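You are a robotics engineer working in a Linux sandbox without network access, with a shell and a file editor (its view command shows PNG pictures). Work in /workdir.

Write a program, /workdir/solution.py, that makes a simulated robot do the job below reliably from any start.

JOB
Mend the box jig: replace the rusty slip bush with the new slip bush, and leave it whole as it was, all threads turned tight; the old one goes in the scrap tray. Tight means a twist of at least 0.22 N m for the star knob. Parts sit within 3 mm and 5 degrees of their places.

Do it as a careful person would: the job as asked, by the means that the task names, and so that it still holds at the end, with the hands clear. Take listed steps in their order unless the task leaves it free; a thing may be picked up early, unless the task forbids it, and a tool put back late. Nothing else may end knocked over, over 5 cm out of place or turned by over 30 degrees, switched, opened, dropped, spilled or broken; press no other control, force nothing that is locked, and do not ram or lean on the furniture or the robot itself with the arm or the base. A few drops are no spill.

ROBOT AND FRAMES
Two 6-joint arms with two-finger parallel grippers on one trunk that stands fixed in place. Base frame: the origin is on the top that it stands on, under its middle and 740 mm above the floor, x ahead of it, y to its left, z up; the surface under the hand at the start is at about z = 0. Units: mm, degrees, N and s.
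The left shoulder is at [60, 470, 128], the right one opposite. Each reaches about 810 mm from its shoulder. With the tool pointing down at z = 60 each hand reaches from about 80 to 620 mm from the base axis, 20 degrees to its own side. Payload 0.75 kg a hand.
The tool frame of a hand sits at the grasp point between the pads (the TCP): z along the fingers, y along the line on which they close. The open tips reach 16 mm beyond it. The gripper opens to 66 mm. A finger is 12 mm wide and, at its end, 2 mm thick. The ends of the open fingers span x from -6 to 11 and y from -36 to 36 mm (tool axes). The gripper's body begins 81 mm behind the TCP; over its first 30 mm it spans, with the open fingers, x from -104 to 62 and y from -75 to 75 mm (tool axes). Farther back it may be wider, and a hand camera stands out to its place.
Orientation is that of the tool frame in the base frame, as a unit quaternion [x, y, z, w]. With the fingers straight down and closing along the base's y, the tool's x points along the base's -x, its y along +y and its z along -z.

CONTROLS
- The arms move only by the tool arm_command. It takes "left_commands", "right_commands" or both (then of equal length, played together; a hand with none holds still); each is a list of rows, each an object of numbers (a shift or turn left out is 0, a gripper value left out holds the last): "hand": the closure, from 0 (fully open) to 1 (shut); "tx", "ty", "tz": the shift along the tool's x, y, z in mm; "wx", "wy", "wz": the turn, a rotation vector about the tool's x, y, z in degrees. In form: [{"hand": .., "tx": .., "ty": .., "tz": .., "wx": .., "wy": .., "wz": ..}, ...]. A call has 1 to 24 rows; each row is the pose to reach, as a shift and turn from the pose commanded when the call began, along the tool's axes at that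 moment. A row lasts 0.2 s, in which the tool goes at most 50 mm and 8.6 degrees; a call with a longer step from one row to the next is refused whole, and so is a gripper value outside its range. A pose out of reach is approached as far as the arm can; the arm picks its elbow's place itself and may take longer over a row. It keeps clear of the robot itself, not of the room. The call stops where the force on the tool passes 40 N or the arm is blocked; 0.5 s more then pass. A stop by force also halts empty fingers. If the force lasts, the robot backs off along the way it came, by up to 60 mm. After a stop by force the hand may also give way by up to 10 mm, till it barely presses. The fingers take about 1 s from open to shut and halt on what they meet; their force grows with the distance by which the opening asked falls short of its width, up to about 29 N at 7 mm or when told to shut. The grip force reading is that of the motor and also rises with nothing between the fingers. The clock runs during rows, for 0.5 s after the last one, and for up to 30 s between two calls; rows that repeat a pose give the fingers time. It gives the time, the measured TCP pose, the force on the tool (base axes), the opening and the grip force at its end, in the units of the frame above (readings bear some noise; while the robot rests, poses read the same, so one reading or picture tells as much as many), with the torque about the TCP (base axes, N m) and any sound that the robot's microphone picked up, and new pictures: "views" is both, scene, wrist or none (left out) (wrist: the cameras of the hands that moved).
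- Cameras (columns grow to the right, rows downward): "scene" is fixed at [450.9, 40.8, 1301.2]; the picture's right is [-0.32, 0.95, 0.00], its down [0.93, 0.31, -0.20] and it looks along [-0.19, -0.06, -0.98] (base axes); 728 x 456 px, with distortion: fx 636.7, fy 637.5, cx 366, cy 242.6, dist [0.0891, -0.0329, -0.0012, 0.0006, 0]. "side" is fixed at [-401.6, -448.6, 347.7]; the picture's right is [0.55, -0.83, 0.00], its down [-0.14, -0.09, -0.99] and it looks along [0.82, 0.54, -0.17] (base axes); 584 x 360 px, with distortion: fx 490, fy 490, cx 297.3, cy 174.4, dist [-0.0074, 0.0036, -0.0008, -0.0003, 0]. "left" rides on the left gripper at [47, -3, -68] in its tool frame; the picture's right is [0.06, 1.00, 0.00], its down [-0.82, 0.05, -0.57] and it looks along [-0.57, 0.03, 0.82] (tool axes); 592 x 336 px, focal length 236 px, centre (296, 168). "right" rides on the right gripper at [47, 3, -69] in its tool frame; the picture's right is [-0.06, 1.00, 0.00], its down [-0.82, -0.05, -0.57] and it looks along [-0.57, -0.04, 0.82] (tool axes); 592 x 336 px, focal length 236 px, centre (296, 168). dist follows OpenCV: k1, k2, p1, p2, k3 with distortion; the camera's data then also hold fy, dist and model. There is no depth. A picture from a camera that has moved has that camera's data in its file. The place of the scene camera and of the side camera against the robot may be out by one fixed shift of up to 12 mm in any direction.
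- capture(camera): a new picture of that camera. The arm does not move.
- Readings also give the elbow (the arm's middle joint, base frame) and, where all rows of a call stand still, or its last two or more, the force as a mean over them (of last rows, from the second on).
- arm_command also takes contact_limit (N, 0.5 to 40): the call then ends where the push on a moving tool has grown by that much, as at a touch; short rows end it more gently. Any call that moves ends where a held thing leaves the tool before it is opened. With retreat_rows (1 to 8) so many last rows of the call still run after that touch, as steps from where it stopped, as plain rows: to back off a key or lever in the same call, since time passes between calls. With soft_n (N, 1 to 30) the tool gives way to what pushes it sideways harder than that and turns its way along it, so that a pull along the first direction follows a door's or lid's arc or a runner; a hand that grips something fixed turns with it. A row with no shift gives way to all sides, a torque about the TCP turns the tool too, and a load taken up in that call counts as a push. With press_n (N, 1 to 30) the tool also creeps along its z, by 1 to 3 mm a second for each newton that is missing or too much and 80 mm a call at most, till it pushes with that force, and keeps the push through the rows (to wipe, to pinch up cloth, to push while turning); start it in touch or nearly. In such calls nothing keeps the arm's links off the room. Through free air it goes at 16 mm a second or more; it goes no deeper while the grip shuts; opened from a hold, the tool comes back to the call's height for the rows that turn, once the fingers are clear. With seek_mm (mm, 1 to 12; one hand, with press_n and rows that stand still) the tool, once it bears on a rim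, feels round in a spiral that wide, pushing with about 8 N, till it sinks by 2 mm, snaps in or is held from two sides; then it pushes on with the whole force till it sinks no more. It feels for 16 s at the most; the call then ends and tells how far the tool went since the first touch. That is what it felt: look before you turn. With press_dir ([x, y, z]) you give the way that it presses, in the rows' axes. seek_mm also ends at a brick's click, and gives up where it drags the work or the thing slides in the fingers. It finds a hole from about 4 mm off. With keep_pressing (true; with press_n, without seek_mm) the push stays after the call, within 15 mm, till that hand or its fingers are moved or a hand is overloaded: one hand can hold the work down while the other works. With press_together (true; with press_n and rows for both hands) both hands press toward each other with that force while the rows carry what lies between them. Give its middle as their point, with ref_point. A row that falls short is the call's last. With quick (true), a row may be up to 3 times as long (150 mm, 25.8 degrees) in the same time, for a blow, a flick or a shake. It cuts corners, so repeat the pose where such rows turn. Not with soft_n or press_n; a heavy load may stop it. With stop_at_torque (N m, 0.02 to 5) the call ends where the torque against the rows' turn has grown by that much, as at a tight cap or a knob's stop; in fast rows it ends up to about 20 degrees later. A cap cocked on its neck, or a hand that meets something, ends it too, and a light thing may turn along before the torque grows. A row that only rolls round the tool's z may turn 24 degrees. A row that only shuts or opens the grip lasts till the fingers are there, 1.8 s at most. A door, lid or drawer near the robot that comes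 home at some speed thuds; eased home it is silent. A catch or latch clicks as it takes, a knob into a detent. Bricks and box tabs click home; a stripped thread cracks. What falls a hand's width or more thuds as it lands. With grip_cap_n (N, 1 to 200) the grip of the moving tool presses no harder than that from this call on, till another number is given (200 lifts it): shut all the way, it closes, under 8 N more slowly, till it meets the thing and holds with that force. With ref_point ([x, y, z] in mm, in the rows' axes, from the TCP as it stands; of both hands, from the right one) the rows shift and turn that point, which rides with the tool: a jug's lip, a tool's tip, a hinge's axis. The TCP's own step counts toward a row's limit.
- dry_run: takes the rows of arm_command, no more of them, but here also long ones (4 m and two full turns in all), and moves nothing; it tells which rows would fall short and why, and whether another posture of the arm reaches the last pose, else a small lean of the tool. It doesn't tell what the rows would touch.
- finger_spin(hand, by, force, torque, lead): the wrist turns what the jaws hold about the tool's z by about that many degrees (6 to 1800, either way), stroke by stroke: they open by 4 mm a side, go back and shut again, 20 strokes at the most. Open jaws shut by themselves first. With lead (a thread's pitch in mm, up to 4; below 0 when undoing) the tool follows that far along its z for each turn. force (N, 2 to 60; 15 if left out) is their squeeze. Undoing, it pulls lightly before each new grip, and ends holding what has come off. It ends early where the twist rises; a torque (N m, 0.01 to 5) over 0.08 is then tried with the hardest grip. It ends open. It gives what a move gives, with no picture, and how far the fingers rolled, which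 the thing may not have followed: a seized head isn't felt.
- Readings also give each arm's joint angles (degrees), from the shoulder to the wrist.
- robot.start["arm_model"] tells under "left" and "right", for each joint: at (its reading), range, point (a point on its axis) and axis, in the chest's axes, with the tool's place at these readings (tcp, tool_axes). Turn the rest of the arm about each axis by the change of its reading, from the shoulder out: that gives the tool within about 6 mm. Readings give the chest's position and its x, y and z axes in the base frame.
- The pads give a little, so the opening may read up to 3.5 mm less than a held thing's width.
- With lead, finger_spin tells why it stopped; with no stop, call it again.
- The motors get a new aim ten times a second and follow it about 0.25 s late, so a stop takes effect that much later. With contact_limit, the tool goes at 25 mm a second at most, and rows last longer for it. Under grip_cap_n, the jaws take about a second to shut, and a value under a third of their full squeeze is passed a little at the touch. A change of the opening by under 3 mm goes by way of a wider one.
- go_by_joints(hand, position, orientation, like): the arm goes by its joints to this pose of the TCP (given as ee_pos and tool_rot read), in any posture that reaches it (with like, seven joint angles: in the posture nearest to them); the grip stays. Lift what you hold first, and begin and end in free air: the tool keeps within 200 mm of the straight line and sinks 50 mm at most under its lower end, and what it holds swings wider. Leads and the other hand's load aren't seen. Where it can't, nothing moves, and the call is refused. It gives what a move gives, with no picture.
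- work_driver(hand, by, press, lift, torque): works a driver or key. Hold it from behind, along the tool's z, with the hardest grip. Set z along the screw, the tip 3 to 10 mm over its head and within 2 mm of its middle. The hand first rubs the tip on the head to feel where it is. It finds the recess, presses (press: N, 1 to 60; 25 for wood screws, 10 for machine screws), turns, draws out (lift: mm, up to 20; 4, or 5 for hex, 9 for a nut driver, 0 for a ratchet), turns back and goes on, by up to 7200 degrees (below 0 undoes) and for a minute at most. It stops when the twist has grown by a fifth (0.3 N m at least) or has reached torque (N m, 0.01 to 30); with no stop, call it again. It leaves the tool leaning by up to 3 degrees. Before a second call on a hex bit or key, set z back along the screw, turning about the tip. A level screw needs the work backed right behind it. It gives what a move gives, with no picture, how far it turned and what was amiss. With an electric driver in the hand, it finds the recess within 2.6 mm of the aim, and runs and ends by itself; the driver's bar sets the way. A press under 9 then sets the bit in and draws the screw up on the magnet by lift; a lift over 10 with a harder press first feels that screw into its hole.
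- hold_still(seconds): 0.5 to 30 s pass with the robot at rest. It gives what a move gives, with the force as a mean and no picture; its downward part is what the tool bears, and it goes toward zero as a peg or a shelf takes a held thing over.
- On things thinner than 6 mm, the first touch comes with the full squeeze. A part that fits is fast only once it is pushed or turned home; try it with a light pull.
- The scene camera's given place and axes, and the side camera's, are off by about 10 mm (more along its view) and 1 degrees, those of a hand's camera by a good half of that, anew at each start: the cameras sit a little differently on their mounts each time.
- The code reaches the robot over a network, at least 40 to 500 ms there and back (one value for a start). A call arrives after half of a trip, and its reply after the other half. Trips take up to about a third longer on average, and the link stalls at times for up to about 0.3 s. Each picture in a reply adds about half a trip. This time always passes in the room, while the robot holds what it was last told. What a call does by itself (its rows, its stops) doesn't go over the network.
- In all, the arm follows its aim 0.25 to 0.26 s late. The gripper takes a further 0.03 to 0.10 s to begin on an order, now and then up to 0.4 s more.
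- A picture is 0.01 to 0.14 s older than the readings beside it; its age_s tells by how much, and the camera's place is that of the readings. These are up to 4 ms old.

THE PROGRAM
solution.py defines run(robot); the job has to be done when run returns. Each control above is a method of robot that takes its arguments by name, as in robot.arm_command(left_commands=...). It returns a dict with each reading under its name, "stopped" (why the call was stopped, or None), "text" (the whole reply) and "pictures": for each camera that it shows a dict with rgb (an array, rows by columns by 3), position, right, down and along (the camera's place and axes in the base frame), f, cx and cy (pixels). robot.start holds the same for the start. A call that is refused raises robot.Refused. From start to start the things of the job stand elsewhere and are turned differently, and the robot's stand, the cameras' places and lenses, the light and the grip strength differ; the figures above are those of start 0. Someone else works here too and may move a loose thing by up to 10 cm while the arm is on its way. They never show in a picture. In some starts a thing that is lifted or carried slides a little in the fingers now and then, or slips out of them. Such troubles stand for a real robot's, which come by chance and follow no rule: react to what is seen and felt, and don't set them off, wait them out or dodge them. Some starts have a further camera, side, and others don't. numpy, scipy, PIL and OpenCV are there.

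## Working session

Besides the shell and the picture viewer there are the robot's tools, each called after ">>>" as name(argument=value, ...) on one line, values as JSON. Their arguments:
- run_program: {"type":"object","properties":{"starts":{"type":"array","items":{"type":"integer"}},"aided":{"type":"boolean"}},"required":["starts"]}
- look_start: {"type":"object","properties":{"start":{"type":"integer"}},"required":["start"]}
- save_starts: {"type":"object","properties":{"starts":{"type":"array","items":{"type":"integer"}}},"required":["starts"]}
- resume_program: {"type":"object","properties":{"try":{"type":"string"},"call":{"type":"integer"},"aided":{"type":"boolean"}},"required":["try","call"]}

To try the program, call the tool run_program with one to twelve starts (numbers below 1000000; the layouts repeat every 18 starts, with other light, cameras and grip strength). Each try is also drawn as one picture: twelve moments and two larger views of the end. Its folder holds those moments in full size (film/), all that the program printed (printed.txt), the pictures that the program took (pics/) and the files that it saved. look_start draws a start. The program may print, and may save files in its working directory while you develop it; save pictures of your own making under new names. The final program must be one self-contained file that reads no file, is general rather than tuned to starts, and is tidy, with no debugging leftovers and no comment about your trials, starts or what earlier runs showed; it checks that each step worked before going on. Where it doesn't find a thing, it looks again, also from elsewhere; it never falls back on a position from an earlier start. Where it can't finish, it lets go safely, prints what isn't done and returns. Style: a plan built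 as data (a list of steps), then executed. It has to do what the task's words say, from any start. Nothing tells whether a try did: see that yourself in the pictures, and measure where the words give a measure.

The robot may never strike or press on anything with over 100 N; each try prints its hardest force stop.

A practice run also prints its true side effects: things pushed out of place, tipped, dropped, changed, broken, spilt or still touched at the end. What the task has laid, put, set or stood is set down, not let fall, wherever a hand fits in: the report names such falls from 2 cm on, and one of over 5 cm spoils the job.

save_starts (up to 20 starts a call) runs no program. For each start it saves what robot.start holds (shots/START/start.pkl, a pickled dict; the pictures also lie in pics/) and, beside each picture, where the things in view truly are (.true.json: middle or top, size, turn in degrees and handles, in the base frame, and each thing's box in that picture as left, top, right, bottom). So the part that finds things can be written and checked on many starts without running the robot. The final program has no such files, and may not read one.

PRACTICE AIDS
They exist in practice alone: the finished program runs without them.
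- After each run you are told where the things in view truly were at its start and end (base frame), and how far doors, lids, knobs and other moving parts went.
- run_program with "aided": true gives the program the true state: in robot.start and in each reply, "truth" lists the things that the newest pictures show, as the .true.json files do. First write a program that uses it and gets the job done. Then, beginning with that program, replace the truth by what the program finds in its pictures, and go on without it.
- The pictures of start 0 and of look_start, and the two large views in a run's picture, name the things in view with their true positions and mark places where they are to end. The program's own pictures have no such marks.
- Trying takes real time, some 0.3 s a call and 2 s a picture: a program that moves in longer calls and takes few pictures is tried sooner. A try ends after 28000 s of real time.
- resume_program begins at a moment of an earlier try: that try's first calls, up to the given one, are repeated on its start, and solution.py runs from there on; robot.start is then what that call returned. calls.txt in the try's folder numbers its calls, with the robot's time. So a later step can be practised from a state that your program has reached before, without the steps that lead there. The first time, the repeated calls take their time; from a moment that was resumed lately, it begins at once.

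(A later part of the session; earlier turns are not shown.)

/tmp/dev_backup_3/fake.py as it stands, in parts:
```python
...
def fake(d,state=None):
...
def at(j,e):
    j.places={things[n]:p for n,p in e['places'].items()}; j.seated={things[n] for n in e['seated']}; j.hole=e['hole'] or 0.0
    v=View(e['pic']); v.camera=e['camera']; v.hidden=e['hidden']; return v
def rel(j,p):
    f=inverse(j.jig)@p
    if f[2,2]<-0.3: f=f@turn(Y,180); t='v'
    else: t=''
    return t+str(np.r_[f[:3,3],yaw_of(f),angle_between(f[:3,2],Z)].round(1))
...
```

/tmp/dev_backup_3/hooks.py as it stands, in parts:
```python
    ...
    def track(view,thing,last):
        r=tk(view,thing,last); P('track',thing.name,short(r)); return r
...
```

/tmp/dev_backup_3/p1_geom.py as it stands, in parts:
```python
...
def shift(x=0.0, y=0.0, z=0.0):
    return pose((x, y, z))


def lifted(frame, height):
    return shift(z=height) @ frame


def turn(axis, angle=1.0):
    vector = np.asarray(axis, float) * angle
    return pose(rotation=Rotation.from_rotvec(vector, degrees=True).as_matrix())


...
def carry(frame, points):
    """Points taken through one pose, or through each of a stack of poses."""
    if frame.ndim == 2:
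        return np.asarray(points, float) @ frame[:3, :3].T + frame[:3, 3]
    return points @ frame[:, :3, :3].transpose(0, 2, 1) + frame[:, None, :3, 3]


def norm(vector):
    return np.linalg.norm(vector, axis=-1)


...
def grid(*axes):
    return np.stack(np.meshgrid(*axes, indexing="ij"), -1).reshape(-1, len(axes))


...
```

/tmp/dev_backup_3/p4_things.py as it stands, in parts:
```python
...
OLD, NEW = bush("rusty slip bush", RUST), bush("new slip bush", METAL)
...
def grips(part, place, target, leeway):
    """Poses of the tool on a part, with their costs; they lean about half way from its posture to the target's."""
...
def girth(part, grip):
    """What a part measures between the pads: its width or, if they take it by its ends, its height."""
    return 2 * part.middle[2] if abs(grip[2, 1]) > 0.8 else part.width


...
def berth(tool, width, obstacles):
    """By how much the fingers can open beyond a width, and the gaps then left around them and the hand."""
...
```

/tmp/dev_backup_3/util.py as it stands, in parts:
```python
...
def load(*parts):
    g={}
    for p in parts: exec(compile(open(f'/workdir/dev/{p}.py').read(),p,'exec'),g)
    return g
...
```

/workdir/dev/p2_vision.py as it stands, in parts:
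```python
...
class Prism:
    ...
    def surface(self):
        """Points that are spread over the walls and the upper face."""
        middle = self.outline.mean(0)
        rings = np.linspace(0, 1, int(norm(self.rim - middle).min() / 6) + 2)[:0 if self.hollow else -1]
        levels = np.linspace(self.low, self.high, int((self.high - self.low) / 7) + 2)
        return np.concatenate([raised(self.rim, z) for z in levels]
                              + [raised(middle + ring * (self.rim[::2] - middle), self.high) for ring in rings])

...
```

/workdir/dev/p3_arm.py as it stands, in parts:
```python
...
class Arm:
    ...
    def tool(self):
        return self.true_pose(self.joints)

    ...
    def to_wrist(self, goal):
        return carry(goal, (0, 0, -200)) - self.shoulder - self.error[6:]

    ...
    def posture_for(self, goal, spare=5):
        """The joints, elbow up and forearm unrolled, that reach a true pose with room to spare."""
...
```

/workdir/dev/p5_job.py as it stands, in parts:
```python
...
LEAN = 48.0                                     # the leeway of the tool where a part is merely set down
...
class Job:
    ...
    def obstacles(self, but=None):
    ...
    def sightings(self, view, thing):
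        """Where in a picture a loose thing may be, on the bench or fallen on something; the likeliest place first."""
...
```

>>> run_program(starts=[36,37,38,39,40,41,42,43,44,45,46,47], aided=true)

```text
start 36: the program ran to its end; ended at 806 s after 389 calls; force stops 0; side effects: none; picture: runs/024_start36/film.png
truly, at the start (base frame, mm): slip bush middle [322.0, -48.0, 62.0], turned -90.0 degrees; slip bush middle [322.0, -88.0, 62.0], turned -90.0 degrees; new slip bush middle [251.0, -80.0, 18.0], turned -9.0 degrees; slip bush middle [322.0, -192.0, 62.0], turned -90.0 degrees; keeper bar middle [322.0, -120.0, 85.0], turned -90.0 degrees; star knob middle [322.0, -120.0, 102.0], turned -90.0 degrees; rusty slip bush middle [322.0, -152.0, 62.0], turned -90.0 degrees; scrap tray top [292.0, 150.0, 4.0], turned -90.0 degrees; scrap tray middle [292.0, 150.0, 18.0], turned -90.0 degrees; leaflet middle [515.0, -175.0, 133.0], turned -104.0 degrees
truly, at the end (base frame, mm): slip bush middle [322.0, -48.0, 62.0], turned -90.0 degrees; slip bush middle [322.0, -88.0, 62.0], turned -90.0 degrees; new slip bush middle [322.0, -152.0, 62.0], turned -157.0 degrees; slip bush middle [322.0, -192.0, 62.0], turned -90.0 degrees; keeper bar middle [322.0, -121.0, 85.0], turned -90.0 degrees; star knob middle [322.0, -120.0, 108.0], turned -88.0 degrees; rusty slip bush middle [292.0, 121.0, 22.0], turned -60.0 degrees; scrap tray top [292.0, 151.0, 4.0], turned -90.0 degrees; dust cap middle [304.0, 535.0, 9.0], turned 0.0 degrees; dust cap middle [366.0, 535.0, 9.0], turned 0.0 degrees; dust cap middle [242.0, 535.0, 9.0], turned 0.0 degrees; dust cap middle [428.0, 535.0, 9.0], turned 0.0 degrees; cream clamp block middle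 [257.0, 644.0, 8.0], turned -90.0 degrees; cream clamp block middle [423.0, 644.0, 8.0], turned -90.0 degrees; brown clamp block middle [257.0, 698.0, 12.0], turned -90.0 degrees; brown clamp block middle [423.0, 698.0, 12.0], turned -90.0 degrees
Trying to set the keeper bar aside: the keeper bar has slipped out of the fingers.
Trying to put the rusty bush in the scrap tray: the rusty slip bush does not come off.
Trying to fit the new bush: the new slip bush has slipped out of the fingers.
Trying to fit the new bush: the new slip bush sits too badly in the hand to be placed.
Trying to put the keeper bar back: the keeper bar has slipped out of the fingers.
Trying to start the star knob on its thread: the star knob has slipped out of the fingers.
Trying to take the hands clear: a move was stopped: stopped in row 5 (right hand): the held thing left the tool; the commanded pose is now the measured one.
The jig is mended.

start 37: the program ran to its end; ended at 994 s after 452 calls; force stops 1, the hardest at 40 N; side effects: none; picture: runs/024_start37/film.png
truly, at the start (base frame, mm): slip bush middle [222.0, 102.0, 62.0], turned -90.0 degrees; slip bush middle [222.0, 62.0, 62.0], turned -90.0 degrees; new slip bush middle [148.0, -261.0, 18.0], turned 105.0 degrees; slip bush middle [222.0, -42.0, 62.0], turned -90.0 degrees; keeper bar middle [222.0, 30.0, 85.0], turned -90.0 degrees; star knob middle [222.0, 30.0, 102.0], turned -90.0 degrees; rusty slip bush middle [222.0, -2.0, 62.0], turned -90.0 degrees; scrap tray top [192.0, 300.0, 4.0], turned -90.0 degrees; leaflet middle [450.0, -80.0, 133.0], turned -98.0 degrees; scrap tray middle [192.0, 300.0, 18.0], turned -90.0 degrees
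truly, at the end (base frame, mm): slip bush middle [222.0, 102.0, 62.0], turned -90.0 degrees; slip bush middle [222.0, 62.0, 62.0], turned -90.0 degrees; new slip bush middle [222.0, -2.0, 62.0], turned -169.0 degrees; slip bush middle [222.0, -42.0, 62.0], turned -90.0 degrees; keeper bar middle [223.0, 30.0, 85.0], turned -90.0 degrees; star knob middle [222.0, 30.0, 109.0], turned -67.0 degrees; rusty slip bush middle [190.0, 299.0, 22.0], turned -128.0 degrees; scrap tray top [192.0, 302.0, 4.0], turned -89.0 degrees; dust cap middle [328.0, 685.0, 9.0], turned 0.0 degrees; dust cap middle [266.0, 685.0, 9.0], turned 0.0 degrees; scrap tray middle [192.0, 302.0, 18.0], turned -89.0 degrees; cream clamp block middle [323.0, 794.0, 8.0], turned -90.0 degrees; brown clamp block middle [323.0, 848.0, 12.0], turned -90.0 degrees
Trying to set the star knob aside: the star knob has slipped out of the fingers.
Trying to set the star knob aside: the left hand has met something on its way.
Trying to set the star knob aside: the left hand has met something on its way.
Trying to set the star knob aside: the left hand has met something on its way.
Trying to put the rusty bush in the scrap tray: the rusty slip bush has slipped out of the fingers.
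Trying to fit the new bush: the new slip bush has slipped out of the fingers.
Trying to fit the new bush: the new slip bush sits too badly in the hand to be placed.
Trying to put the keeper bar back: the keeper bar has slipped out of the fingers.
Trying to start the star knob on its thread: the star knob has slipped out of the fingers.
Trying to start the star knob on its thread: the star knob has slipped out of the fingers.
Trying to take the hands clear: a move was stopped: stopped in row 4 (left hand): the force on the tool passed its limit at 40 N (the readings are from after the stop); the commanded pose is now the measured one.
The jig is mended.

start 38: the program ran to its end; ended at 772 s after 347 calls; force stops 0; side effects: none; picture: runs/024_start38/film.png
truly, at the start (base frame, mm): slip bush middle [222.0, 2.0, 62.0], turned -90.0 degrees; slip bush middle [222.0, -38.0, 62.0], turned -90.0 degrees; new slip bush middle [215.0, -360.0, 18.0], turned 78.0 degrees; slip bush middle [222.0, -142.0, 62.0], turned -90.0 degrees; keeper bar middle [222.0, -70.0, 85.0], turned -90.0 degrees; star knob middle [222.0, -70.0, 102.0], turned -90.0 degrees; rusty slip bush middle [222.0, -102.0, 62.0], turned -90.0 degrees; scrap tray top [192.0, 200.0, 4.0], turned -90.0 degrees; leaflet middle [433.0, -165.0, 133.0], turned -75.0 degrees; scrap tray middle [192.0, 200.0, 18.0], turned -90.0 degrees
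truly, at the end (base frame, mm): slip bush middle [222.0, 2.0, 62.0], turned -90.0 degrees; slip bush middle [222.0, -38.0, 62.0], turned -90.0 degrees; new slip bush middle [220.0, -269.0, 42.0], turned 88.0 degrees; slip bush middle [222.0, -142.0, 62.0], turned -90.0 degrees; keeper bar middle [116.0, -250.0, 5.0], turned -90.0 degrees; star knob middle [65.0, -177.0, 12.0], turned 72.0 degrees; rusty slip bush middle [192.0, 190.0, 16.0], turned 0.0 degrees; scrap tray top [187.0, 200.0, 4.0], turned -90.0 degrees; dust cap middle [266.0, 585.0, 9.0], turned 0.0 degrees; dust cap middle [328.0, 585.0, 9.0], turned 0.0 degrees; dust cap middle [204.0, 585.0, 9.0], turned 0.0 degrees; dust cap middle [142.0, 585.0, 9.0], turned 0.0 degrees; cream clamp block middle [323.0, 694.0, 8.0], turned -90.0 degrees; cream clamp block middle [157.0, 694.0, 8.0], turned -90.0 degrees; brown clamp block middle [323.0, 748.0, 12.0], turned -90.0 degrees; scrap tray middle [187.0, 200.0, 18.0], turned -90.0 degrees
Trying to set the star knob aside: the star knob has slipped out of the fingers.
Trying to put the rusty bush in the scrap tray: the rusty slip bush has slipped out of the fingers.
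Trying to fit the new bush: the new slip bush has slipped out of the fingers.
Trying to fit the new bush: the new slip bush is nowhere to be seen.
Not done: fit the new bush; put the keeper bar back; start the star knob on its thread; take the hands clear.

start 39: the program ran to its end; ended at 469 s after 246 calls; force stops 0; side effects: none; picture: runs/024_start39/film.png
truly, at the start (base frame, mm): slip bush middle [322.0, -48.0, 62.0], turned -90.0 degrees; slip bush middle [322.0, -88.0, 62.0], turned -90.0 degrees; new slip bush middle [303.0, -440.0, 12.0], turned 1.0 degrees; slip bush middle [322.0, -192.0, 62.0], turned -90.0 degrees; keeper bar middle [322.0, -120.0, 85.0], turned -90.0 degrees; star knob middle [322.0, -120.0, 102.0], turned -90.0 degrees; rusty slip bush middle [322.0, -152.0, 62.0], turned -90.0 degrees; scrap tray top [292.0, 150.0, 4.0], turned -90.0 degrees; dust cap middle [304.0, 535.0, 9.0], turned 0.0 degrees; dust cap middle [242.0, 535.0, 9.0], turned 0.0 degrees; dust cap middle [366.0, 535.0, 9.0], turned 0.0 degrees; dust cap middle [428.0, 535.0, 9.0], turned 0.0 degrees; cream clamp block middle [257.0, 644.0, 8.0], turned -90.0 degrees; cream clamp block middle [423.0, 644.0, 8.0], turned -90.0 degrees; brown clamp block middle [257.0, 698.0, 12.0], turned -90.0 degrees; leaflet middle [514.0, -20.0, 133.0], turned -84.0 degrees
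truly, at the end (base frame, mm): slip bush middle [322.0, -48.0, 62.0], turned -90.0 degrees; slip bush middle [322.0, -88.0, 62.0], turned -90.0 degrees; new slip bush middle [322.0, -152.0, 62.0], turned -9.0 degrees; slip bush middle [322.0, -192.0, 62.0], turned -90.0 degrees; keeper bar middle [268.0, -98.0, 17.0], turned -79.0 degrees; star knob middle [158.0, -180.0, 12.0], turned 72.0 degrees; rusty slip bush middle [297.0, 142.0, 16.0], turned 180.0 degrees; scrap tray top [287.0, 148.0, 4.0], turned -89.0 degrees
Trying to put the rusty bush in the scrap tray: the rusty slip bush has slipped out of the fingers.
Trying to fit the new bush: the new slip bush has slipped out of the fingers.
Trying to put the keeper bar back: the keeper bar has slipped out of the fingers.
Trying to put the keeper bar back: no hand can get at the keeper bar.
Trying to put the keeper bar back: no hand can get at the keeper bar.
Trying to put the keeper bar back: no hand can get at the keeper bar.
Trying to put the keeper bar back: no hand can get at the keeper bar.
Trying to put the keeper bar back: no hand can get at the keeper bar.
Not done: put the keeper bar back; start the star knob on its thread; take the hands clear.

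start 40: the program ran to its end; ended at 1001 s after 511 calls; force stops 0; side effects: none; picture: runs/024_start40/film.png
truly, at the start (base frame, mm): slip bush middle [322.0, 52.0, 62.0], turned -90.0 degrees; slip bush middle [322.0, 12.0, 62.0], turned -90.0 degrees; new slip bush middle [212.0, -228.0, 18.0], turned 19.0 degrees; slip bush middle [322.0, -92.0, 62.0], turned -90.0 degrees; keeper bar middle [322.0, -20.0, 85.0], turned -90.0 degrees; star knob middle [322.0, -20.0, 102.0], turned -90.0 degrees; rusty slip bush middle [322.0, -52.0, 62.0], turned -90.0 degrees; scrap tray top [292.0, 250.0, 4.0], turned -90.0 degrees; leaflet middle [535.0, 26.0, 133.0], turned -75.0 degrees; scrap tray middle [292.0, 250.0, 18.0], turned -90.0 degrees
truly, at the end (base frame, mm): slip bush middle [322.0, 52.0, 62.0], turned -90.0 degrees; slip bush middle [322.0, 12.0, 62.0], turned -90.0 degrees; new slip bush middle [322.0, -52.0, 62.0], turned -147.0 degrees; slip bush middle [322.0, -92.0, 62.0], turned -90.0 degrees; keeper bar middle [251.0, -54.0, 5.0], turned -90.0 degrees; star knob middle [160.0, -101.0, 12.0], turned -72.0 degrees; rusty slip bush middle [296.0, 244.0, 16.0], turned 0.0 degrees; scrap tray top [292.0, 250.0, 4.0], turned -90.0 degrees; dust cap middle [304.0, 635.0, 9.0], turned 0.0 degrees; dust cap middle [366.0, 635.0, 9.0], turned 0.0 degrees; dust cap middle [242.0, 635.0, 9.0], turned 0.0 degrees; scrap tray middle [292.0, 250.0, 18.0], turned -90.0 degrees; cream clamp block middle [257.0, 744.0, 8.0], turned -90.0 degrees
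Trying to set the star knob aside: the star knob has slipped out of the fingers.
Trying to set the star knob aside: the right hand has met something on its way.
Trying to set the star knob aside: the right hand has met something on its way.
Trying to set the keeper bar aside: the keeper bar has slipped out of the fingers.
Trying to put the rusty bush in the scrap tray: the rusty slip bush has slipped out of the fingers.
Trying to fit the new bush: no hand can get at the new slip bush.
Trying to fit the new bush: the new slip bush has slipped out of the fingers.
Trying to put the keeper bar back: the keeper bar has slipped out of the fingers.
Trying to put the keeper bar back: no hand can get at the keeper bar.
Trying to put the keeper bar back: no hand can get at the keeper bar.
Trying to put the keeper bar back: no hand can get at the keeper bar.
Trying to put the keeper bar back: no hand can get at the keeper bar.
Trying to put the keeper bar back: no hand can get at the keeper bar.
Not done: put the keeper bar back; start the star knob on its thread; take the hands clear.

start 41: the program ran to its end; ended at 863 s after 455 calls; force stops 1, the hardest at 40 N; side effects: none; picture: runs/024_start41/film.png
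truly, at the start (base frame, mm): slip bush middle [272.0, 2.0, 62.0], turned -90.0 degrees; slip bush middle [272.0, -38.0, 62.0], turned -90.0 degrees; new slip bush middle [285.0, -215.0, 18.0], turned 98.0 degrees; slip bush middle [272.0, -142.0, 62.0], turned -90.0 degrees; keeper bar middle [272.0, -70.0, 85.0], turned -90.0 degrees; star knob middle [272.0, -70.0, 102.0], turned -90.0 degrees; rusty slip bush middle [272.0, -102.0, 62.0], turned -90.0 degrees; scrap tray top [242.0, 200.0, 4.0], turned -90.0 degrees; leaflet middle [526.0, -80.0, 133.0], turned -91.0 degrees; scrap tray middle [242.0, 200.0, 18.0], turned -90.0 degrees
truly, at the end (base frame, mm): slip bush middle [272.0, 2.0, 62.0], turned -90.0 degrees; slip bush middle [272.0, -38.0, 62.0], turned -90.0 degrees; new slip bush middle [272.0, -102.0, 62.0], turned -122.0 degrees; slip bush middle [272.0, -142.0, 62.0], turned -90.0 degrees; keeper bar middle [271.0, -70.0, 85.0], turned -90.0 degrees; star knob middle [272.0, -70.0, 108.0], turned -151.0 degrees; rusty slip bush middle [249.0, 201.0, 16.0], turned 0.0 degrees; scrap tray top [242.0, 200.0, 4.0], turned -90.0 degrees; dust cap middle [254.0, 585.0, 9.0], turned 0.0 degrees; dust cap middle [192.0, 585.0, 9.0], turned 0.0 degrees; cream clamp block middle [207.0, 694.0, 8.0], turned -90.0 degrees; brown clamp block middle [207.0, 748.0, 12.0], turned -90.0 degrees; scrap tray middle [242.0, 200.0, 18.0], turned -90.0 degrees
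Trying to set the star knob aside: the star knob has slipped out of the fingers.
Trying to put the rusty bush in the scrap tray: the rusty slip bush has slipped out of the fingers.
Trying to fit the new bush: the new slip bush has slipped out of the fingers.
Trying to start the star knob on its thread: the star knob has slipped out of the fingers.
Trying to take the hands clear: a move was stopped: stopped in row 3 (right hand): the force on the tool passed its limit at 40 N (the readings are from after the stop); the commanded pose is now the measured one.
The jig is mended.

start 42: the program ran to its end; ended at 795 s after 391 calls; force stops 0; side effects: none; picture: runs/024_start42/film.png
truly, at the start (base frame, mm): slip bush middle [322.0, 102.0, 62.0], turned -90.0 degrees; slip bush middle [322.0, 62.0, 62.0], turned -90.0 degrees; new slip bush middle [278.0, -141.0, 18.0], turned -56.0 degrees; slip bush middle [322.0, -42.0, 62.0], turned -90.0 degrees; keeper bar middle [322.0, 30.0, 85.0], turned -90.0 degrees; star knob middle [322.0, 30.0, 102.0], turned -90.0 degrees; rusty slip bush middle [322.0, -2.0, 62.0], turned -90.0 degrees; scrap tray top [292.0, 300.0, 4.0], turned -90.0 degrees; scrap tray middle [292.0, 300.0, 18.0], turned -90.0 degrees; leaflet middle [569.0, 12.0, 133.0], turned -92.0 degrees
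truly, at the end (base frame, mm): slip bush middle [322.0, 102.0, 62.0], turned -90.0 degrees; slip bush middle [322.0, 62.0, 62.0], turned -90.0 degrees; new slip bush middle [322.0, -2.0, 62.0], turned 129.0 degrees; slip bush middle [322.0, -42.0, 62.0], turned -90.0 degrees; keeper bar middle [323.0, 30.0, 85.0], turned -90.0 degrees; star knob middle [322.0, 30.0, 109.0], turned 158.0 degrees; rusty slip bush middle [293.0, 298.0, 22.0], turned -59.0 degrees; scrap tray top [292.0, 300.0, 4.0], turned -90.0 degrees; scrap tray middle [292.0, 300.0, 18.0], turned -90.0 degrees; dust cap middle [304.0, 685.0, 9.0], turned 0.0 degrees; dust cap middle [366.0, 685.0, 9.0], turned 0.0 degrees; dust cap middle [242.0, 685.0, 9.0], turned 0.0 degrees; dust cap middle [428.0, 685.0, 9.0], turned 0.0 degrees; cream clamp block middle [257.0, 794.0, 8.0], turned -90.0 degrees; cream clamp block middle [423.0, 794.0, 8.0], turned -90.0 degrees
Trying to set the star knob aside: the star knob has slipped out of the fingers.
Trying to set the star knob aside: a place is out of the left hand's reach.
Trying to set the star knob aside: a place is out of the left hand's reach.
Trying to put the rusty bush in the scrap tray: the rusty slip bush has slipped out of the fingers.
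Trying to fit the new bush: the new slip bush has slipped out of the fingers.
Trying to put the keeper bar back: the keeper bar has slipped out of the fingers.
Trying to start the star knob on its thread: the star knob has slipped out of the fingers.
Trying to take the hands clear: a move was stopped: stopped in row 5 (left hand): the held thing left the tool; the commanded pose is now the measured one.
The jig is mended.

start 43: the program ran to its end; ended at 366 s after 151 calls; force stops 0; side effects: slip bush old was dropped, not set down; picture: runs/024_start43/film.png
truly, at the start (base frame, mm): slip bush middle [222.0, 2.0, 62.0], turned -90.0 degrees; slip bush middle [222.0, -38.0, 62.0], turned -90.0 degrees; new slip bush middle [153.0, -177.0, 18.0], turned -126.0 degrees; slip bush middle [222.0, -142.0, 62.0], turned -90.0 degrees; keeper bar middle [222.0, -70.0, 85.0], turned -90.0 degrees; star knob middle [222.0, -70.0, 102.0], turned -90.0 degrees; rusty slip bush middle [222.0, -102.0, 62.0], turned -90.0 degrees; scrap tray top [192.0, 200.0, 4.0], turned -90.0 degrees; leaflet middle [440.0, -29.0, 133.0], turned -106.0 degrees; scrap tray middle [192.0, 200.0, 18.0], turned -90.0 degrees
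truly, at the end (base frame, mm): slip bush middle [222.0, 2.0, 62.0], turned -90.0 degrees; slip bush middle [222.0, -38.0, 62.0], turned -90.0 degrees; new slip bush middle [153.0, -177.0, 18.0], turned -126.0 degrees; slip bush middle [222.0, -142.0, 62.0], turned -90.0 degrees; keeper bar middle [78.0, -211.0, 5.0], turned -69.0 degrees; star knob middle [101.0, -132.0, 12.0], turned 1.0 degrees; rusty slip bush middle [310.0, -98.0, 12.0], turned 157.0 degrees; scrap tray top [192.0, 200.0, 4.0], turned -90.0 degrees; dust cap middle [328.0, 585.0, 9.0], turned 0.0 degrees; dust cap middle [266.0, 585.0, 9.0], turned 0.0 degrees; dust cap middle [204.0, 585.0, 9.0], turned 0.0 degrees; cream clamp block middle [323.0, 694.0, 8.0], turned -90.0 degrees; dust cap middle [142.0, 585.0, 9.0], turned 0.0 degrees; brown clamp block middle [323.0, 748.0, 12.0], turned -90.0 degrees; cream clamp block middle [157.0, 694.0, 8.0], turned -90.0 degrees; brown clamp block middle [157.0, 748.0, 12.0], turned -90.0 degrees
Trying to put the rusty bush in the scrap tray: the rusty slip bush has slipped out of the fingers.
Trying to put the rusty bush in the scrap tray: no hand can get at the rusty slip bush.
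Trying to put the rusty bush in the scrap tray: no hand can get at the rusty slip bush.
Trying to put the rusty bush in the scrap tray: no hand can get at the rusty slip bush.
Trying to put the rusty bush in the scrap tray: no hand can get at the rusty slip bush.
Trying to put the rusty bush in the scrap tray: no hand can get at the rusty slip bush.
Not done: put the rusty bush in the scrap tray; fit the new bush; put the keeper bar back; start the star knob on its thread; take the hands clear.

start 44: the program ran to its end; ended at 935 s after 376 calls; force stops 0; side effects: none; picture: runs/024_start44/film.png
truly, at the start (base frame, mm): slip bush middle [222.0, 52.0, 62.0], turned -90.0 degrees; slip bush middle [222.0, 12.0, 62.0], turned -90.0 degrees; new slip bush middle [151.0, -139.0, 18.0], turned -33.0 degrees; slip bush middle [222.0, -92.0, 62.0], turned -90.0 degrees; keeper bar middle [222.0, -20.0, 85.0], turned -90.0 degrees; star knob middle [222.0, -20.0, 102.0], turned -90.0 degrees; rusty slip bush middle [222.0, -52.0, 62.0], turned -90.0 degrees; scrap tray top [192.0, 250.0, 4.0], turned -90.0 degrees; leaflet middle [424.0, 15.0, 133.0], turned -92.0 degrees; scrap tray middle [192.0, 250.0, 18.0], turned -90.0 degrees
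truly, at the end (base frame, mm): slip bush middle [222.0, 52.0, 62.0], turned -90.0 degrees; slip bush middle [222.0, 12.0, 62.0], turned -90.0 degrees; new slip bush middle [222.0, -45.0, 72.0], turned -25.0 degrees; slip bush middle [222.0, -92.0, 62.0], turned -90.0 degrees; keeper bar middle [119.0, -6.0, 5.0], turned -90.0 degrees; star knob middle [79.0, -138.0, 12.0], turned 71.0 degrees; rusty slip bush middle [194.0, 236.0, 22.0], turned -70.0 degrees; scrap tray top [192.0, 249.0, 4.0], turned -90.0 degrees; dust cap middle [328.0, 635.0, 9.0], turned 0.0 degrees; cream clamp block middle [323.0, 744.0, 8.0], turned -90.0 degrees; brown clamp block middle [323.0, 798.0, 12.0], turned -90.0 degrees; cream clamp block middle [157.0, 744.0, 8.0], turned -90.0 degrees; scrap tray middle [192.0, 249.0, 18.0], turned -90.0 degrees; brown clamp block middle [157.0, 798.0, 12.0], turned -90.0 degrees; black clamp block middle [323.0, 852.0, 9.0], turned -90.0 degrees
Trying to put the rusty bush in the scrap tray: the rusty slip bush has slipped out of the fingers.
Trying to fit the new bush: the new slip bush has slipped out of the fingers.
Trying to fit the new bush: the new slip bush is nowhere to be seen.
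Not done: fit the new bush; put the keeper bar back; start the star knob on its thread; take the hands clear.

start 45: the program ran to its end; ended at 269 s after 120 calls; force stops 1, the hardest at 58 N; side effects: none; picture: runs/024_start45/film.png
truly, at the start (base frame, mm): slip bush middle [172.0, 52.0, 62.0], turned -90.0 degrees; slip bush middle [172.0, 12.0, 62.0], turned -90.0 degrees; new slip bush middle [123.0, -164.0, 18.0], turned -71.0 degrees; slip bush middle [172.0, -92.0, 62.0], turned -90.0 degrees; keeper bar middle [172.0, -20.0, 85.0], turned -90.0 degrees; star knob middle [172.0, -20.0, 102.0], turned -90.0 degrees; rusty slip bush middle [172.0, -52.0, 62.0], turned -90.0 degrees; scrap tray top [142.0, 250.0, 4.0], turned -90.0 degrees; leaflet middle [388.0, -158.0, 133.0], turned -79.0 degrees; scrap tray middle [142.0, 250.0, 18.0], turned -90.0 degrees
truly, at the end (base frame, mm): slip bush middle [172.0, 52.0, 62.0], turned -90.0 degrees; slip bush middle [172.0, 12.0, 62.0], turned -90.0 degrees; new slip bush middle [123.0, -164.0, 18.0], turned -71.0 degrees; slip bush middle [172.0, -92.0, 62.0], turned -90.0 degrees; keeper bar middle [172.0, -20.0, 85.0], turned -90.0 degrees; star knob middle [102.0, -369.0, 17.0], turned -135.0 degrees; rusty slip bush middle [172.0, -52.0, 62.0], turned -90.0 degrees; scrap tray top [142.0, 250.0, 4.0], turned -90.0 degrees; dust cap middle [278.0, 635.0, 9.0], turned 0.0 degrees; dust cap middle [216.0, 635.0, 9.0], turned 0.0 degrees; cream clamp block middle [273.0, 744.0, 8.0], turned -90.0 degrees; brown clamp block middle [273.0, 798.0, 12.0], turned -90.0 degrees; scrap tray middle [142.0, 250.0, 18.0], turned -90.0 degrees; leaflet middle [388.0, -158.0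, 133.0], turned -79.0 degrees
Trying to set the star knob aside: the star knob has slipped out of the fingers.
Trying to set the star knob aside: something is in the way of the star knob.
Trying to set the star knob aside: the star knob sits too badly in the hand to be placed.
Trying to set the star knob aside: the star knob sits too badly in the hand to be placed.
Trying to set the star knob aside: the star knob sits too badly in the hand to be placed.
Trying to set the star knob aside: the star knob sits too badly in the hand to be placed.
Not done: set the star knob aside; set the keeper bar aside; find the rusty bush; put the rusty bush in the scrap tray; fit the new bush; put the keeper bar back; start the star knob on its thread; take the hands clear.

start 46: the program ran to its end; ended at 330 s after 164 calls; force stops 0; side effects: none; picture: runs/024_start46/film.png
truly, at the start (base frame, mm): slip bush middle [322.0, 52.0, 62.0], turned -90.0 degrees; slip bush middle [322.0, 12.0, 62.0], turned -90.0 degrees; new slip bush middle [156.0, -207.0, 18.0], turned 101.0 degrees; slip bush middle [322.0, -92.0, 62.0], turned -90.0 degrees; keeper bar middle [322.0, -20.0, 85.0], turned -90.0 degrees; star knob middle [322.0, -20.0, 102.0], turned -90.0 degrees; rusty slip bush middle [322.0, -52.0, 62.0], turned -90.0 degrees; scrap tray top [292.0, 250.0, 4.0], turned -90.0 degrees; leaflet middle [570.0, -104.0, 133.0], turned -97.0 degrees; scrap tray middle [292.0, 250.0, 18.0], turned -90.0 degrees
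truly, at the end (base frame, mm): slip bush middle [322.0, 52.0, 62.0], turned -90.0 degrees; slip bush middle [322.0, 12.0, 62.0], turned -90.0 degrees; new slip bush middle [156.0, -207.0, 18.0], turned 101.0 degrees; slip bush middle [322.0, -92.0, 62.0], turned -90.0 degrees; keeper bar middle [165.0, -75.0, 5.0], turned -109.0 degrees; star knob middle [195.0, -152.0, 12.0], turned 73.0 degrees; rusty slip bush middle [304.0, -13.0, 79.0], turned 117.0 degrees; scrap tray top [292.0, 250.0, 4.0], turned -90.0 degrees; dust cap middle [304.0, 635.0, 9.0], turned 0.0 degrees; dust cap middle [366.0, 635.0, 9.0], turned 0.0 degrees; dust cap middle [242.0, 635.0, 9.0], turned 0.0 degrees; dust cap middle [428.0, 635.0, 9.0], turned 0.0 degrees; cream clamp block middle [257.0, 744.0, 8.0], turned -90.0 degrees; scrap tray middle [292.0, 250.0, 18.0], turned -90.0 degrees; cream clamp block middle [423.0, 744.0, 8.0], turned -90.0 degrees
Trying to put the rusty bush in the scrap tray: the rusty slip bush has slipped out of the fingers.
Trying to put the rusty bush in the scrap tray: no hand can get at the rusty slip bush.
Trying to put the rusty bush in the scrap tray: no hand can get at the rusty slip bush.
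Trying to put the rusty bush in the scrap tray: no hand can get at the rusty slip bush.
Trying to put the rusty bush in the scrap tray: no hand can get at the rusty slip bush.
Trying to put the rusty bush in the scrap tray: no hand can get at the rusty slip bush.
Not done: put the rusty bush in the scrap tray; fit the new bush; put the keeper bar back; start the star knob on its thread; take the hands clear.

start 47: the program ran to its end; ended at 481 s after 193 calls; force stops 0; side effects: slip bush old was dropped, not set down; picture: runs/024_start47/film.png
truly, at the start (base frame, mm): slip bush middle [322.0, 2.0, 62.0], turned -90.0 degrees; slip bush middle [322.0, -38.0, 62.0], turned -90.0 degrees; new slip bush middle [169.0, -103.0, 18.0], turned -125.0 degrees; slip bush middle [322.0, -142.0, 62.0], turned -90.0 degrees; keeper bar middle [322.0, -70.0, 85.0], turned -90.0 degrees; star knob middle [322.0, -70.0, 102.0], turned -90.0 degrees; rusty slip bush middle [322.0, -102.0, 62.0], turned -90.0 degrees; scrap tray top [292.0, 200.0, 4.0], turned -90.0 degrees; scrap tray middle [292.0, 200.0, 18.0], turned -90.0 degrees; leaflet middle [533.0, -85.0, 133.0], turned -83.0 degrees
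truly, at the end (base frame, mm): slip bush middle [322.0, 2.0, 62.0], turned -90.0 degrees; slip bush middle [322.0, -38.0, 62.0], turned -90.0 degrees; new slip bush middle [169.0, -103.0, 18.0], turned -125.0 degrees; slip bush middle [322.0, -142.0, 62.0], turned -90.0 degrees; keeper bar middle [166.0, -223.0, 5.0], turned -70.0 degrees; star knob middle [207.0, -158.0, 12.0], turned 0.0 degrees; rusty slip bush middle [402.0, 26.0, 12.0], turned 103.0 degrees; scrap tray top [292.0, 200.0, 4.0], turned -90.0 degrees; dust cap middle [304.0, 585.0, 9.0], turned 0.0 degrees; dust cap middle [366.0, 585.0, 9.0], turned 0.0 degrees; dust cap middle [242.0, 585.0, 9.0], turned 0.0 degrees; dust cap middle [428.0, 585.0, 9.0], turned 0.0 degrees; scrap tray middle [292.0, 200.0, 18.0], turned -90.0 degrees
Trying to set the star knob aside: the star knob has slipped out of the fingers.
Trying to put the rusty bush in the scrap tray: the rusty slip bush has slipped out of the fingers.
Trying to put the rusty bush in the scrap tray: no hand can get at the rusty slip bush.
Trying to put the rusty bush in the scrap tray: no hand can get at the rusty slip bush.
Trying to put the rusty bush in the scrap tray: no hand can get at the rusty slip bush.
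Trying to put the rusty bush in the scrap tray: no hand can get at the rusty slip bush.
Trying to put the rusty bush in the scrap tray: no hand can get at the rusty slip bush.
Not done: put the rusty bush in the scrap tray; fit the new bush; put the keeper bar back; start the star knob on its thread; take the hands clear.
```

```bash
cd /workdir; for d in runs/0*_start*; do if [ -f $d/dbg.txt ] && ! grep -q DROP $d/dbg.txt; then if grep -q "held thing left\|slipped out" $d/dbg.txt; then echo "== $d"; grep -B4 -A3 -m1 "held thing left\|slipped out" $d/dbg.txt | sed -E 's/^ *//; s/ +/ /g' | cut -c1-170; fi; fi; done 2>/dev/null | head -120; ls runs | cut -c1-3 | uniq -c | tr '\n' ' '
```

```text
== runs/014_start8
set_down ([-117.7 -72. 0. 0. 0. ],[-141.7 -114. 0. 0. 0. ],[-120.7 -24. 0. 0. 0. ],[-162.7 -69. 0. 0. 0. ]..) 
carry_over ([-117.7 -72. 0. 0. 0. ],[-141.7 -114. 0. 0. 0. ],[-120.7 -24. 0. 0. 0. ],[-162.7 -69. 0. 0. 0. ]..) 35 
travel v[-142. -113.8 58.1 1.8 0.9] 
SLIDE? star knob [-1.12 -0.79 11.79] -> [23.88 45.65 45.61] tilt 1 -> 180
TEXT stopped in row 14 (right hand): the held thing left the tool; the commanded pose is now the measured one
move v[ -0.3 -0.3 147.6 -130.2 0.3] v[ -1.2 -57. 147.6 1.8 0.9] v[-142. -113.8 147.6 1.8 0.9] v[-142. -113.8 58.1 1.8 0.9] => #67 r v[ -0.8 -20.2 147.3 152.9 0.6] op 0.0 
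!! travel Trouble('the star knob has slipped out of the fingers')
!! carry_over Trouble('the star knob has slipped out of the fingers')
== runs/016_start20
move v[-142.2 -166.9 18.2 110.3 0. ] pace=12.00 => #159 r v[-141.8 -167.5 18.1 110. 0.3] op 37.7 F[-0.4, 0.9, 2.9] Tz -0.01
set_fingers 0 => #160 r v[-141.8 -167.9 17.8 110. 0.1] op 21.8 F[-0.5, 0.4, 12.3] Tz 0.04
lift_out keeper bar v[-224.3 73.2 18.6 90.3 0.1] 
move v[-141.8 -167.9 51.8 110. 0.1] pace=4 free=False contact_limit=30 => #161 r v[-139.7 -167.1 52.3 110. 0.5] op 0.0 F[-0.2, -0.1, -3.6] Tz -0.01
!! lift_out Trouble('the keeper bar has slipped out of the fingers')
!! pick Trouble('the keeper bar has slipped out of the fingers')
!! fetch Trouble('the keeper bar has slipped out of the fingers')
!! fit Trouble('the keeper bar has slipped out of the fingers')
== runs/020_start54
=> True [-130. -22.9 0.4 20.2 0.2] TRUE ([-130.0, -23.0, 5.0], -70.0, 0)
move v[-131. -20.2 19.4 110.2 0.2] pace=12.00 => #142 r v[-130.7 -20.6 20.5 110.3 0.4] op 37.8 F[0.7, 1.1, 2.0] Tz -0.02
set_fingers 0 => #143 r v[-130.7 -20.9 19.6 110.3 0.1] op 21.8 F[-1.4, 0.9, 9.1] Tz -0.02
lift_out keeper bar v[-322.2 131.7 19.2 90.2 0.1] 
TEXT stopped in row 9 (right hand): the held thing left the tool; the commanded pose is now the measured one
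move v[-130.7 -20.9 53.6 110.3 0.1] pace=4 free=False contact_limit=30 => #144 r v[-130.3 -20. 47.7 110.4 0.3] op 0.0 F[0.3, 0.5, 0.2] Tz -0.01 STOP stopped in row 9 (rig
!! lift_out Trouble('the keeper bar has slipped out of the fingers')
!! pick Trouble('the keeper bar has slipped out of the fingers')
      1 003       1 004       4 005       1 006       1 007       1 008       1 009       1 010       1 011       1 012       3 013       8 014       6 015      12 016      12 017      12 018       1 019      12 020      12 024 
```

```bash
cd /workdir; for s in 38 39 40 43 44 45 46 47; do echo "== $s"; grep -E "DROP|LANDED" runs/024_start$s/dbg.txt | sed -E 's/^ *//; s/ +/ /g' | tail -2; done
```

```text
== 38
DROP (7, 'new slip bush') at [ -2.7 -198.1 80.4 58.2 0.6]
LANDED ([-2.0, -199.0, 42.0], 88.0, 0) opening 0.0
== 39
DROP (8, 'keeper bar') at [-54. 21.6 108.4 0. 0.7]
LANDED ([-54.0, 22.0, 17.0], -79.0, 0) opening 0.0
== 40
DROP (8, 'keeper bar') at [-73.5 -33.5 66.9 -0.2 0.6]
LANDED ([-71.0, -34.0, 5.0], -90.0, 0) opening 0.0
== 43
DROP (6, 'rusty slip bush') at [ 9. -0.6 121.9 -34.6 18.8]
LANDED ([88.0, -28.0, 12.0], 157.0, 90) opening 0.0
== 44
DROP (7, 'new slip bush') at [ 0.1 -33.5 65.1 74.7 0.6]
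LANDED ([0.0, -25.0, 72.0], -25.0, 48) opening 0.0
== 45
DROP (3, 'star knob') at [ -84.6 -129.9 79.5 131.6 1.3]
LANDED ([-109.0, -117.0, 17.0], 47.0, 90) opening 0.0
== 46
DROP (6, 'rusty slip bush') at [ -0.5 54.6 126.9 75.6 0.9]
LANDED ([-18.0, 7.0, 79.0], 117.0, 51) opening 0.0
== 47
DROP (6, 'rusty slip bush') at [ -0.3 10.4 137.4 -74.6 7. ]
LANDED ([80.0, 96.0, 12.0], 103.0, 90) opening 0.0
```

```bash
cd /workdir; cat dev/t12.py; cat dev/ov.py | head -30; for s in 43 46 47; do echo "== $s"; awk '/DROP \(6/{c=1} c' runs/024_start$s/dbg.txt | grep -E "choose|search|track|=> (True|False) |PRINT|pic " | sed -E 's/^ *//; s/ +/ /g; s/\[ /[/g' | cut -c1-200 | head -12; done
```

```text
# offline: which plan does fetch choose for parts at given true places?
from fake import *
import time
def plan(j,part,place,targets,leeway=LEAN):
    j.places[part]=place; j.seated.discard(part); way=posture(place); t=time.process_time()
    ch=j.choose(part,targets(),leeway) if way==posture(targets()[0]) else None; how='direct'
    for nw in dict.fromkeys((max(way-1,0),way)):
        if ch is None:
            st=j.resting_places(part,nw,(place if way else targets()[0])[:3,3]); ch=j.choose(part,st,LEAN); how=f'station {nw}'
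    return f"{how} {'NONE' if ch is None else f'{ch.merit:.1f} {ch.arm.side} '+rel(j,ch.place@ch.grip)} {time.process_time()-t:.1f}s"
def lying(j,part,c,yaw): return j.jig@shift(c[0],c[1],c[2])@turn(Z,yaw)@turn(Y,90)@shift(*-part.middle)@turn(Z,18*(part is KNOB))
if __name__=='__main__':
  for d,c in (('23',(-190,97,12)),('24',(-3,72,92)),('28',(-85,69,12)),('29',(-80,40,12)),('30',(-100,13,12)),('31',(86,-37,12))):
    j=fake('017_start'+d); j.seated={}.keys()|set(); print(d,j.jig[:2,3])
    for yaw in range(0,180,45): print('  ',yaw,plan(j,OLD,lying(j,OLD,c,yaw),j.tray_places))
  j=fake('017_start32'); T=lambda:j.spots(KNOB,j.jig[:3,3]-60*X)
  for yaw in range(0,360,45): print('  32',yaw,plan(j,KNOB,lying(j,KNOB,(-288,26,17),yaw),T))
  j=fake('017_start33')
  for yaw in range(0,360,90): print('  33',yaw,plan(j,KNOB,j.jig@shift(-111,26,15)@turn(Z,yaw)@turn(Y,32)@shift(0,0,-12),T))
  j=fake('017_start34')
  for yaw in range(0,360,90): print('  34',yaw,plan(j,KNOB,j.jig@shift(1,-31,102)@turn(Z,yaw)@turn(Y,20)@shift(0,0,-12),T))
  j=fake('017_start35')
  for yaw in range(0,72,18): print('  35',yaw,plan(j,KNOB,j.jig@shift(-50,-27,10)@turn(Z,yaw),T))
  j=fake('017_start19')
  for yaw in range(0,72,36): print('  up',yaw,plan(j,KNOB,j.jig@shift(-120,-27,24)@turn(Z,yaw)@turn(Y,180),T))
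  j=fake('017_start27'); T=lambda:j.spots(BAR,j.jig[:3,3]-60*X)
  print('  27',plan(j,BAR,j.jig@shift(-25,-26,62),T))
# ov.py THING scale cols RUN:i ... : pictures with the hidden mask and the true middle marked
from fake import *
th=things[sys.argv[1]]; sc=float(sys.argv[2]); ims=[]; cache={}
for a in sys.argv[4:]:
    d,i=a.split(':'); d='/workdir/runs/'+d
    if d not in cache: cache[d]=(fake(d),pickle.load(open(d+'/log.pkl','rb')))
    j,L=cache[d]; e=L[int(i)]; v=at(j,e); im=e['pic']['rgb'][...,::-1].copy()
    cs,_=cv2.findContours(v.hidden,cv2.RETR_LIST,cv2.CHAIN_APPROX_NONE); cv2.drawContours(im,cs,-1,(0,0,255),1)
    im=cv2.resize(im,None,fx=sc,fy=sc,interpolation=cv2.INTER_CUBIC); t=truth(j,e,th)
    if t is not None:
        p=v.project(carry(inverse(v.camera),carry(j.jig,t[0])))
        if np.isfinite(p).all(): cv2.circle(im,tuple((p*sc).astype(int)),2,(0,255,0),-1)
    if th in j.places:
        fr=inverse(v.camera)@j.places[th]; ed=v.visible_edges(th.shape,fr,v.hidden)
        for p in v.project(carry(fr,ed.points)): cv2.circle(im,tuple((p*sc).astype(int)),1,(255,0,255),-1)
    cv2.putText(im,a[-10:],(4,14),0,0.5,(0,255,0),1); ims.append(im)
tile(ims,int(sys.argv[3]),'/tmp/m.png')
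== 43
PRINT Trying to put the rusty bush in the scrap tray: the rusty slip bush has slipped out of the fingers.
pic 21 #110
=> False [0. -32. 44. 0. 0.] TRUE ([88.0, -28.0, 12.0], 157.0, 90)
pic 22 #113
search rusty slip bush ((0.68,[93.7 -11.8 10.6 93.3 90. ]))
pic 23 #116
track rusty slip bush (0.73,[95.7 -9.6 7.2 -117.7 89.9])
=> True [95.7 -9.6 7.2 -117.7 89.9] TRUE ([88.0, -28.0, 12.0], 157.0, 90)
choose rusty slip bush ([-29.9 248.2 16. 90.2 90. ],[-30.1 292.2 16. -89.8 90. ],[-45.5 254.6 16. 45.2 90. ],[-45.6 285.7 16. -44.8 90. ]..) 48.00 => None
choose rusty slip bush ([-122.7 23.6 0. 0.7 0. ],[-106.3 152.8 0. 0.7 0. ],[-117.3 71.6 0. 0.7 0. ],[-154.4 161.2 0. 0.7 0. ]..) 48.00 => None
choose rusty slip bush ([-104.3 11.5 12. 146.9 90. ],[-141.1 35.6 12. -33.1 90. ],[-118.2 2. 12. 101.9 90. ],[-144.2 19. 12. 11.9 90. ]..) 48.00 => None
PRINT Trying to put the rusty bush in the scrap tray: no hand can get at the rusty slip bush.
== 46
PRINT Trying to put the rusty bush in the scrap tray: the rusty slip bush has slipped out of the fingers.
pic 23 #124
search rusty slip bush ((0.36,[-29.7 -2.5 60.9 35.8 62.6]),(0.27,[-34.6 1. 73.5 -6.5 90. ]))
pic 24 #127
track rusty slip bush (0.70,[-28.1 -0.2 62.7 55.4 53. ])
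=> True [-28.1 -0.2 62.7 55.4 53. ] TRUE ([-18.0, 7.0, 79.0], 117.0, 51)
choose rusty slip bush ([-30.2 247.2 16. 89.8 90. ],[-30.1 291.2 16. -90.2 90. ],[-45.8 253.7 16. 44.8 90. ],[-45.6 284.8 16. -45.2 90. ]..) 48.00 => None
choose rusty slip bush ([-203.9 88.5 0. 0.9 0. ],[-159. 95.2 0. 0.9 0. ],[-197.2 43.6 0. 0.9 0. ],[-205.4 -1.6 0. 0.9 0. ]..) 48.00 => None
choose rusty slip bush ([-184.2 78.7 12. 153.8 90. ],[-223.6 98.2 12. -26.2 90. ],[-196.8 67.6 12. 108.8 90. ],[-224.7 81.4 12. 18.8 90. ]..) 48.00 => None
PRINT Trying to put the rusty bush in the scrap tray: no hand can get at the rusty slip bush.
pic 25 #130
=> False [0. -32. 44. 0. 0.] TRUE ([-18.0, 7.0, 79.0], 117.0, 51)
== 47
PRINT Trying to put the rusty bush in the scrap tray: the rusty slip bush has slipped out of the fingers.
pic 26 #143
=> False [0. -32. 44. -0. 0.] TRUE ([80.0, 96.0, 12.0], 103.0, 90)
pic 27 #146
search rusty slip bush ((0.64,[62.5 93.5 11.9 25.2 90. ]),(0.51,[62.7 90.6 14.4 -92.6 96.4]))
pic 28 #150
track rusty slip bush (0.29,[63.2 92.7 11. 16. 89.9])
search rusty slip bush ((0.07,[98.4 95.1 12. 13.9 90. ]),(0.04,[80.6 69.3 22. -144.4 90. ]))
=> False [62.5 93.5 11.9 25.2 90. ] TRUE ([80.0, 96.0, 12.0], 103.0, 90)
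search rusty slip bush ((0.54,[65.5 92.7 12. 4.4 90. ]),(0.46,[55.9 91.5 22. -63.5 90. ]))
pic 29 #156
track rusty slip bush (0.10,[36.1 83.4 74.3 13.8 90. ])
```

```bash
cd /workdir/dev; cat > t20.py <<'E'
from fake import *
from collections import Counter
def why(j,part,place,target,leeway=LEAN,top=6):
    j.places[part]=place; j.seated.discard(part); ob=j.obstacles(but=part); rows=[]
    floor=surface(part.shape,place)[:,2].min()
    for arm in j.arms:
        for grip,cost in grips(part,place,target,leeway):
            width=girth(part,grip); tips=carry(grip,grid((-1,9),(-width/2-8,width/2+8),[16]))
            for spin in np.arange(0,360,max(part.period,15)):
                spun=place@turn(Z,spin); tool=spun@grip
                if tool[2,2]>-0.45 or abs(tool[2,1])>0.5: continue
                tip=carry(spun,tips)[:,2].min()-floor
                reach=norm(arm.to_wrist(lifted(tool,part.entry+12)))
                play,f,b=berth(tool,width,ob)
                ok=reach<=595 and arm.posture_for(tool) is not None and arm.posture_for(lifted(tool,part.entry+12)) is not None
                rows.append((min(f,b,tip+2,595-reach)-(0 if ok else 5),arm.side,rel(j,tool),f'tip {tip:.1f} reach {reach:.0f} play {play} f {f:.1f} b {b:.1f} ik {ok}'))
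    rows.sort(key=lambda r:-r[0])
    for r in rows[:top]: print('   ',f'{r[0]:.1f}',*r[1:])
if __name__=='__main__':
    for d,i,part in (('024_start43',23,OLD),('024_start46',24,OLD),('024_start47',28,OLD)):
        j=fake(d); L=pickle.load(open(f'/workdir/runs/{d}/log.pkl','rb')); e=L[i]; v=at(j,e); j.hold=None
        p=max([track(v,part,j.places[part])]+j.sightings(v,part),key=by_merit).place if d[-2:]!='47' else j.jig@shift(80,96,12)@turn(Z,13)@turn(Y,90)@shift(0,0,-18)
        print(d,j.jig[:2,3],rel(j,p),p[:3,2]); why(j,part,p,p)
E
python t20.py; python ov.py "rusty slip bush" 1.2 2 024_start43:23 024_start46:24 024_start47:27 024_start47:28
```

```text
024_start43 [209.39 -94.09] [  95.3  -10.8    7.1 -114.4   89.9] [-0.41 -0.91  0.  ]
    -9.2 right v[ 84.2 -36.4  15.7  66.6  23.9] tip 2.2 reach 369 play 8 f -5.9 b -9.2 ik True
    -9.5 right v[ 85.4 -26.1  15.1 156.6   0.1] tip 3.8 reach 459 play 16 f 5.6 b -9.5 ik True
    -9.5 right v[ 85.4 -26.1  15.1 156.6   0.1] tip 3.8 reach 459 play 16 f 5.6 b -9.5 ik True
    -10.5 right v[ 84.9 -34.8  15.6  66.6  11.9] tip 2.9 reach 411 play 8 f -3.8 b -10.5 ik True
    -10.9 right v[ 88.9 -27.6  15.6 -23.3  15. ] tip 2.6 reach 452 play 16 f 2.8 b -10.9 ik True
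    -10.9 right v[ 88.9 -27.6  15.6 -23.3  15. ] tip 2.6 reach 452 play 16 f 2.8 b -10.9 ik True
024_start46 [316.42 -25.78] [-28.1  -0.6  62.5  22.7  53.5] [0.69 0.41 0.59]
    -3.7 right v[-14.1  11.6  86.   38.1  52.2] tip 7.9 reach 468 play 8 f -3.7 b 38.6 ik True
    -3.7 left v[-14.1  11.6  86.   38.1  52.2] tip 7.9 reach 517 play 8 f -3.7 b 38.6 ik True
    -3.7 right v[ -17.3    9.1   81.6 -141.9   52.2] tip 9.4 reach 464 play 8 f -3.7 b 19.1 ik True
    -3.7 left v[ -17.3    9.1   81.6 -141.9   52.2] tip 9.4 reach 518 play 8 f -3.7 b 19.1 ik True
    -3.9 right v[-14.4   8.9  85.4  36.4  60.7] tip 12.1 reach 403 play 8 f -3.9 b 27.4 ik True
    -3.9 left v[-14.4   8.9  85.4  36.4  60.7] tip 12.1 reach 573 play 8 f -3.9 b 27.4 ik True
024_start47 [328.49 -65.45] [62.5 92.  12.  13.  90. ] [0.98 0.22 0.  ]
    -4.2 left v[ 79.3  98.9  20.  103.    0. ] tip 3.9 reach 572 play 8 f -2.9 b -4.2 ik True
    -4.2 left v[ 79.3  98.9  20.  103.    0. ] tip 3.9 reach 572 play 8 f -2.9 b -4.2 ik True
    -4.8 left v[ 80.2  95.2  20.5 -77.   15. ] tip 2.6 reach 529 play 8 f -4.8 b -1.3 ik True
    -4.8 left v[ 80.2  95.2  20.5 -77.   15. ] tip 2.6 reach 529 play 8 f -4.8 b -1.3 ik True
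    -6.5 left v[  85.9   99.5   19.7 -167.    15. ] tip -0.9 reach 529 play 16 f 8.2 b -6.5 ik True
    -6.7 left v[ 90.  100.6  20.2  16.1  19.1] tip -1.9 reach 512 play 16 f 9.3 b -6.7 ik True
```

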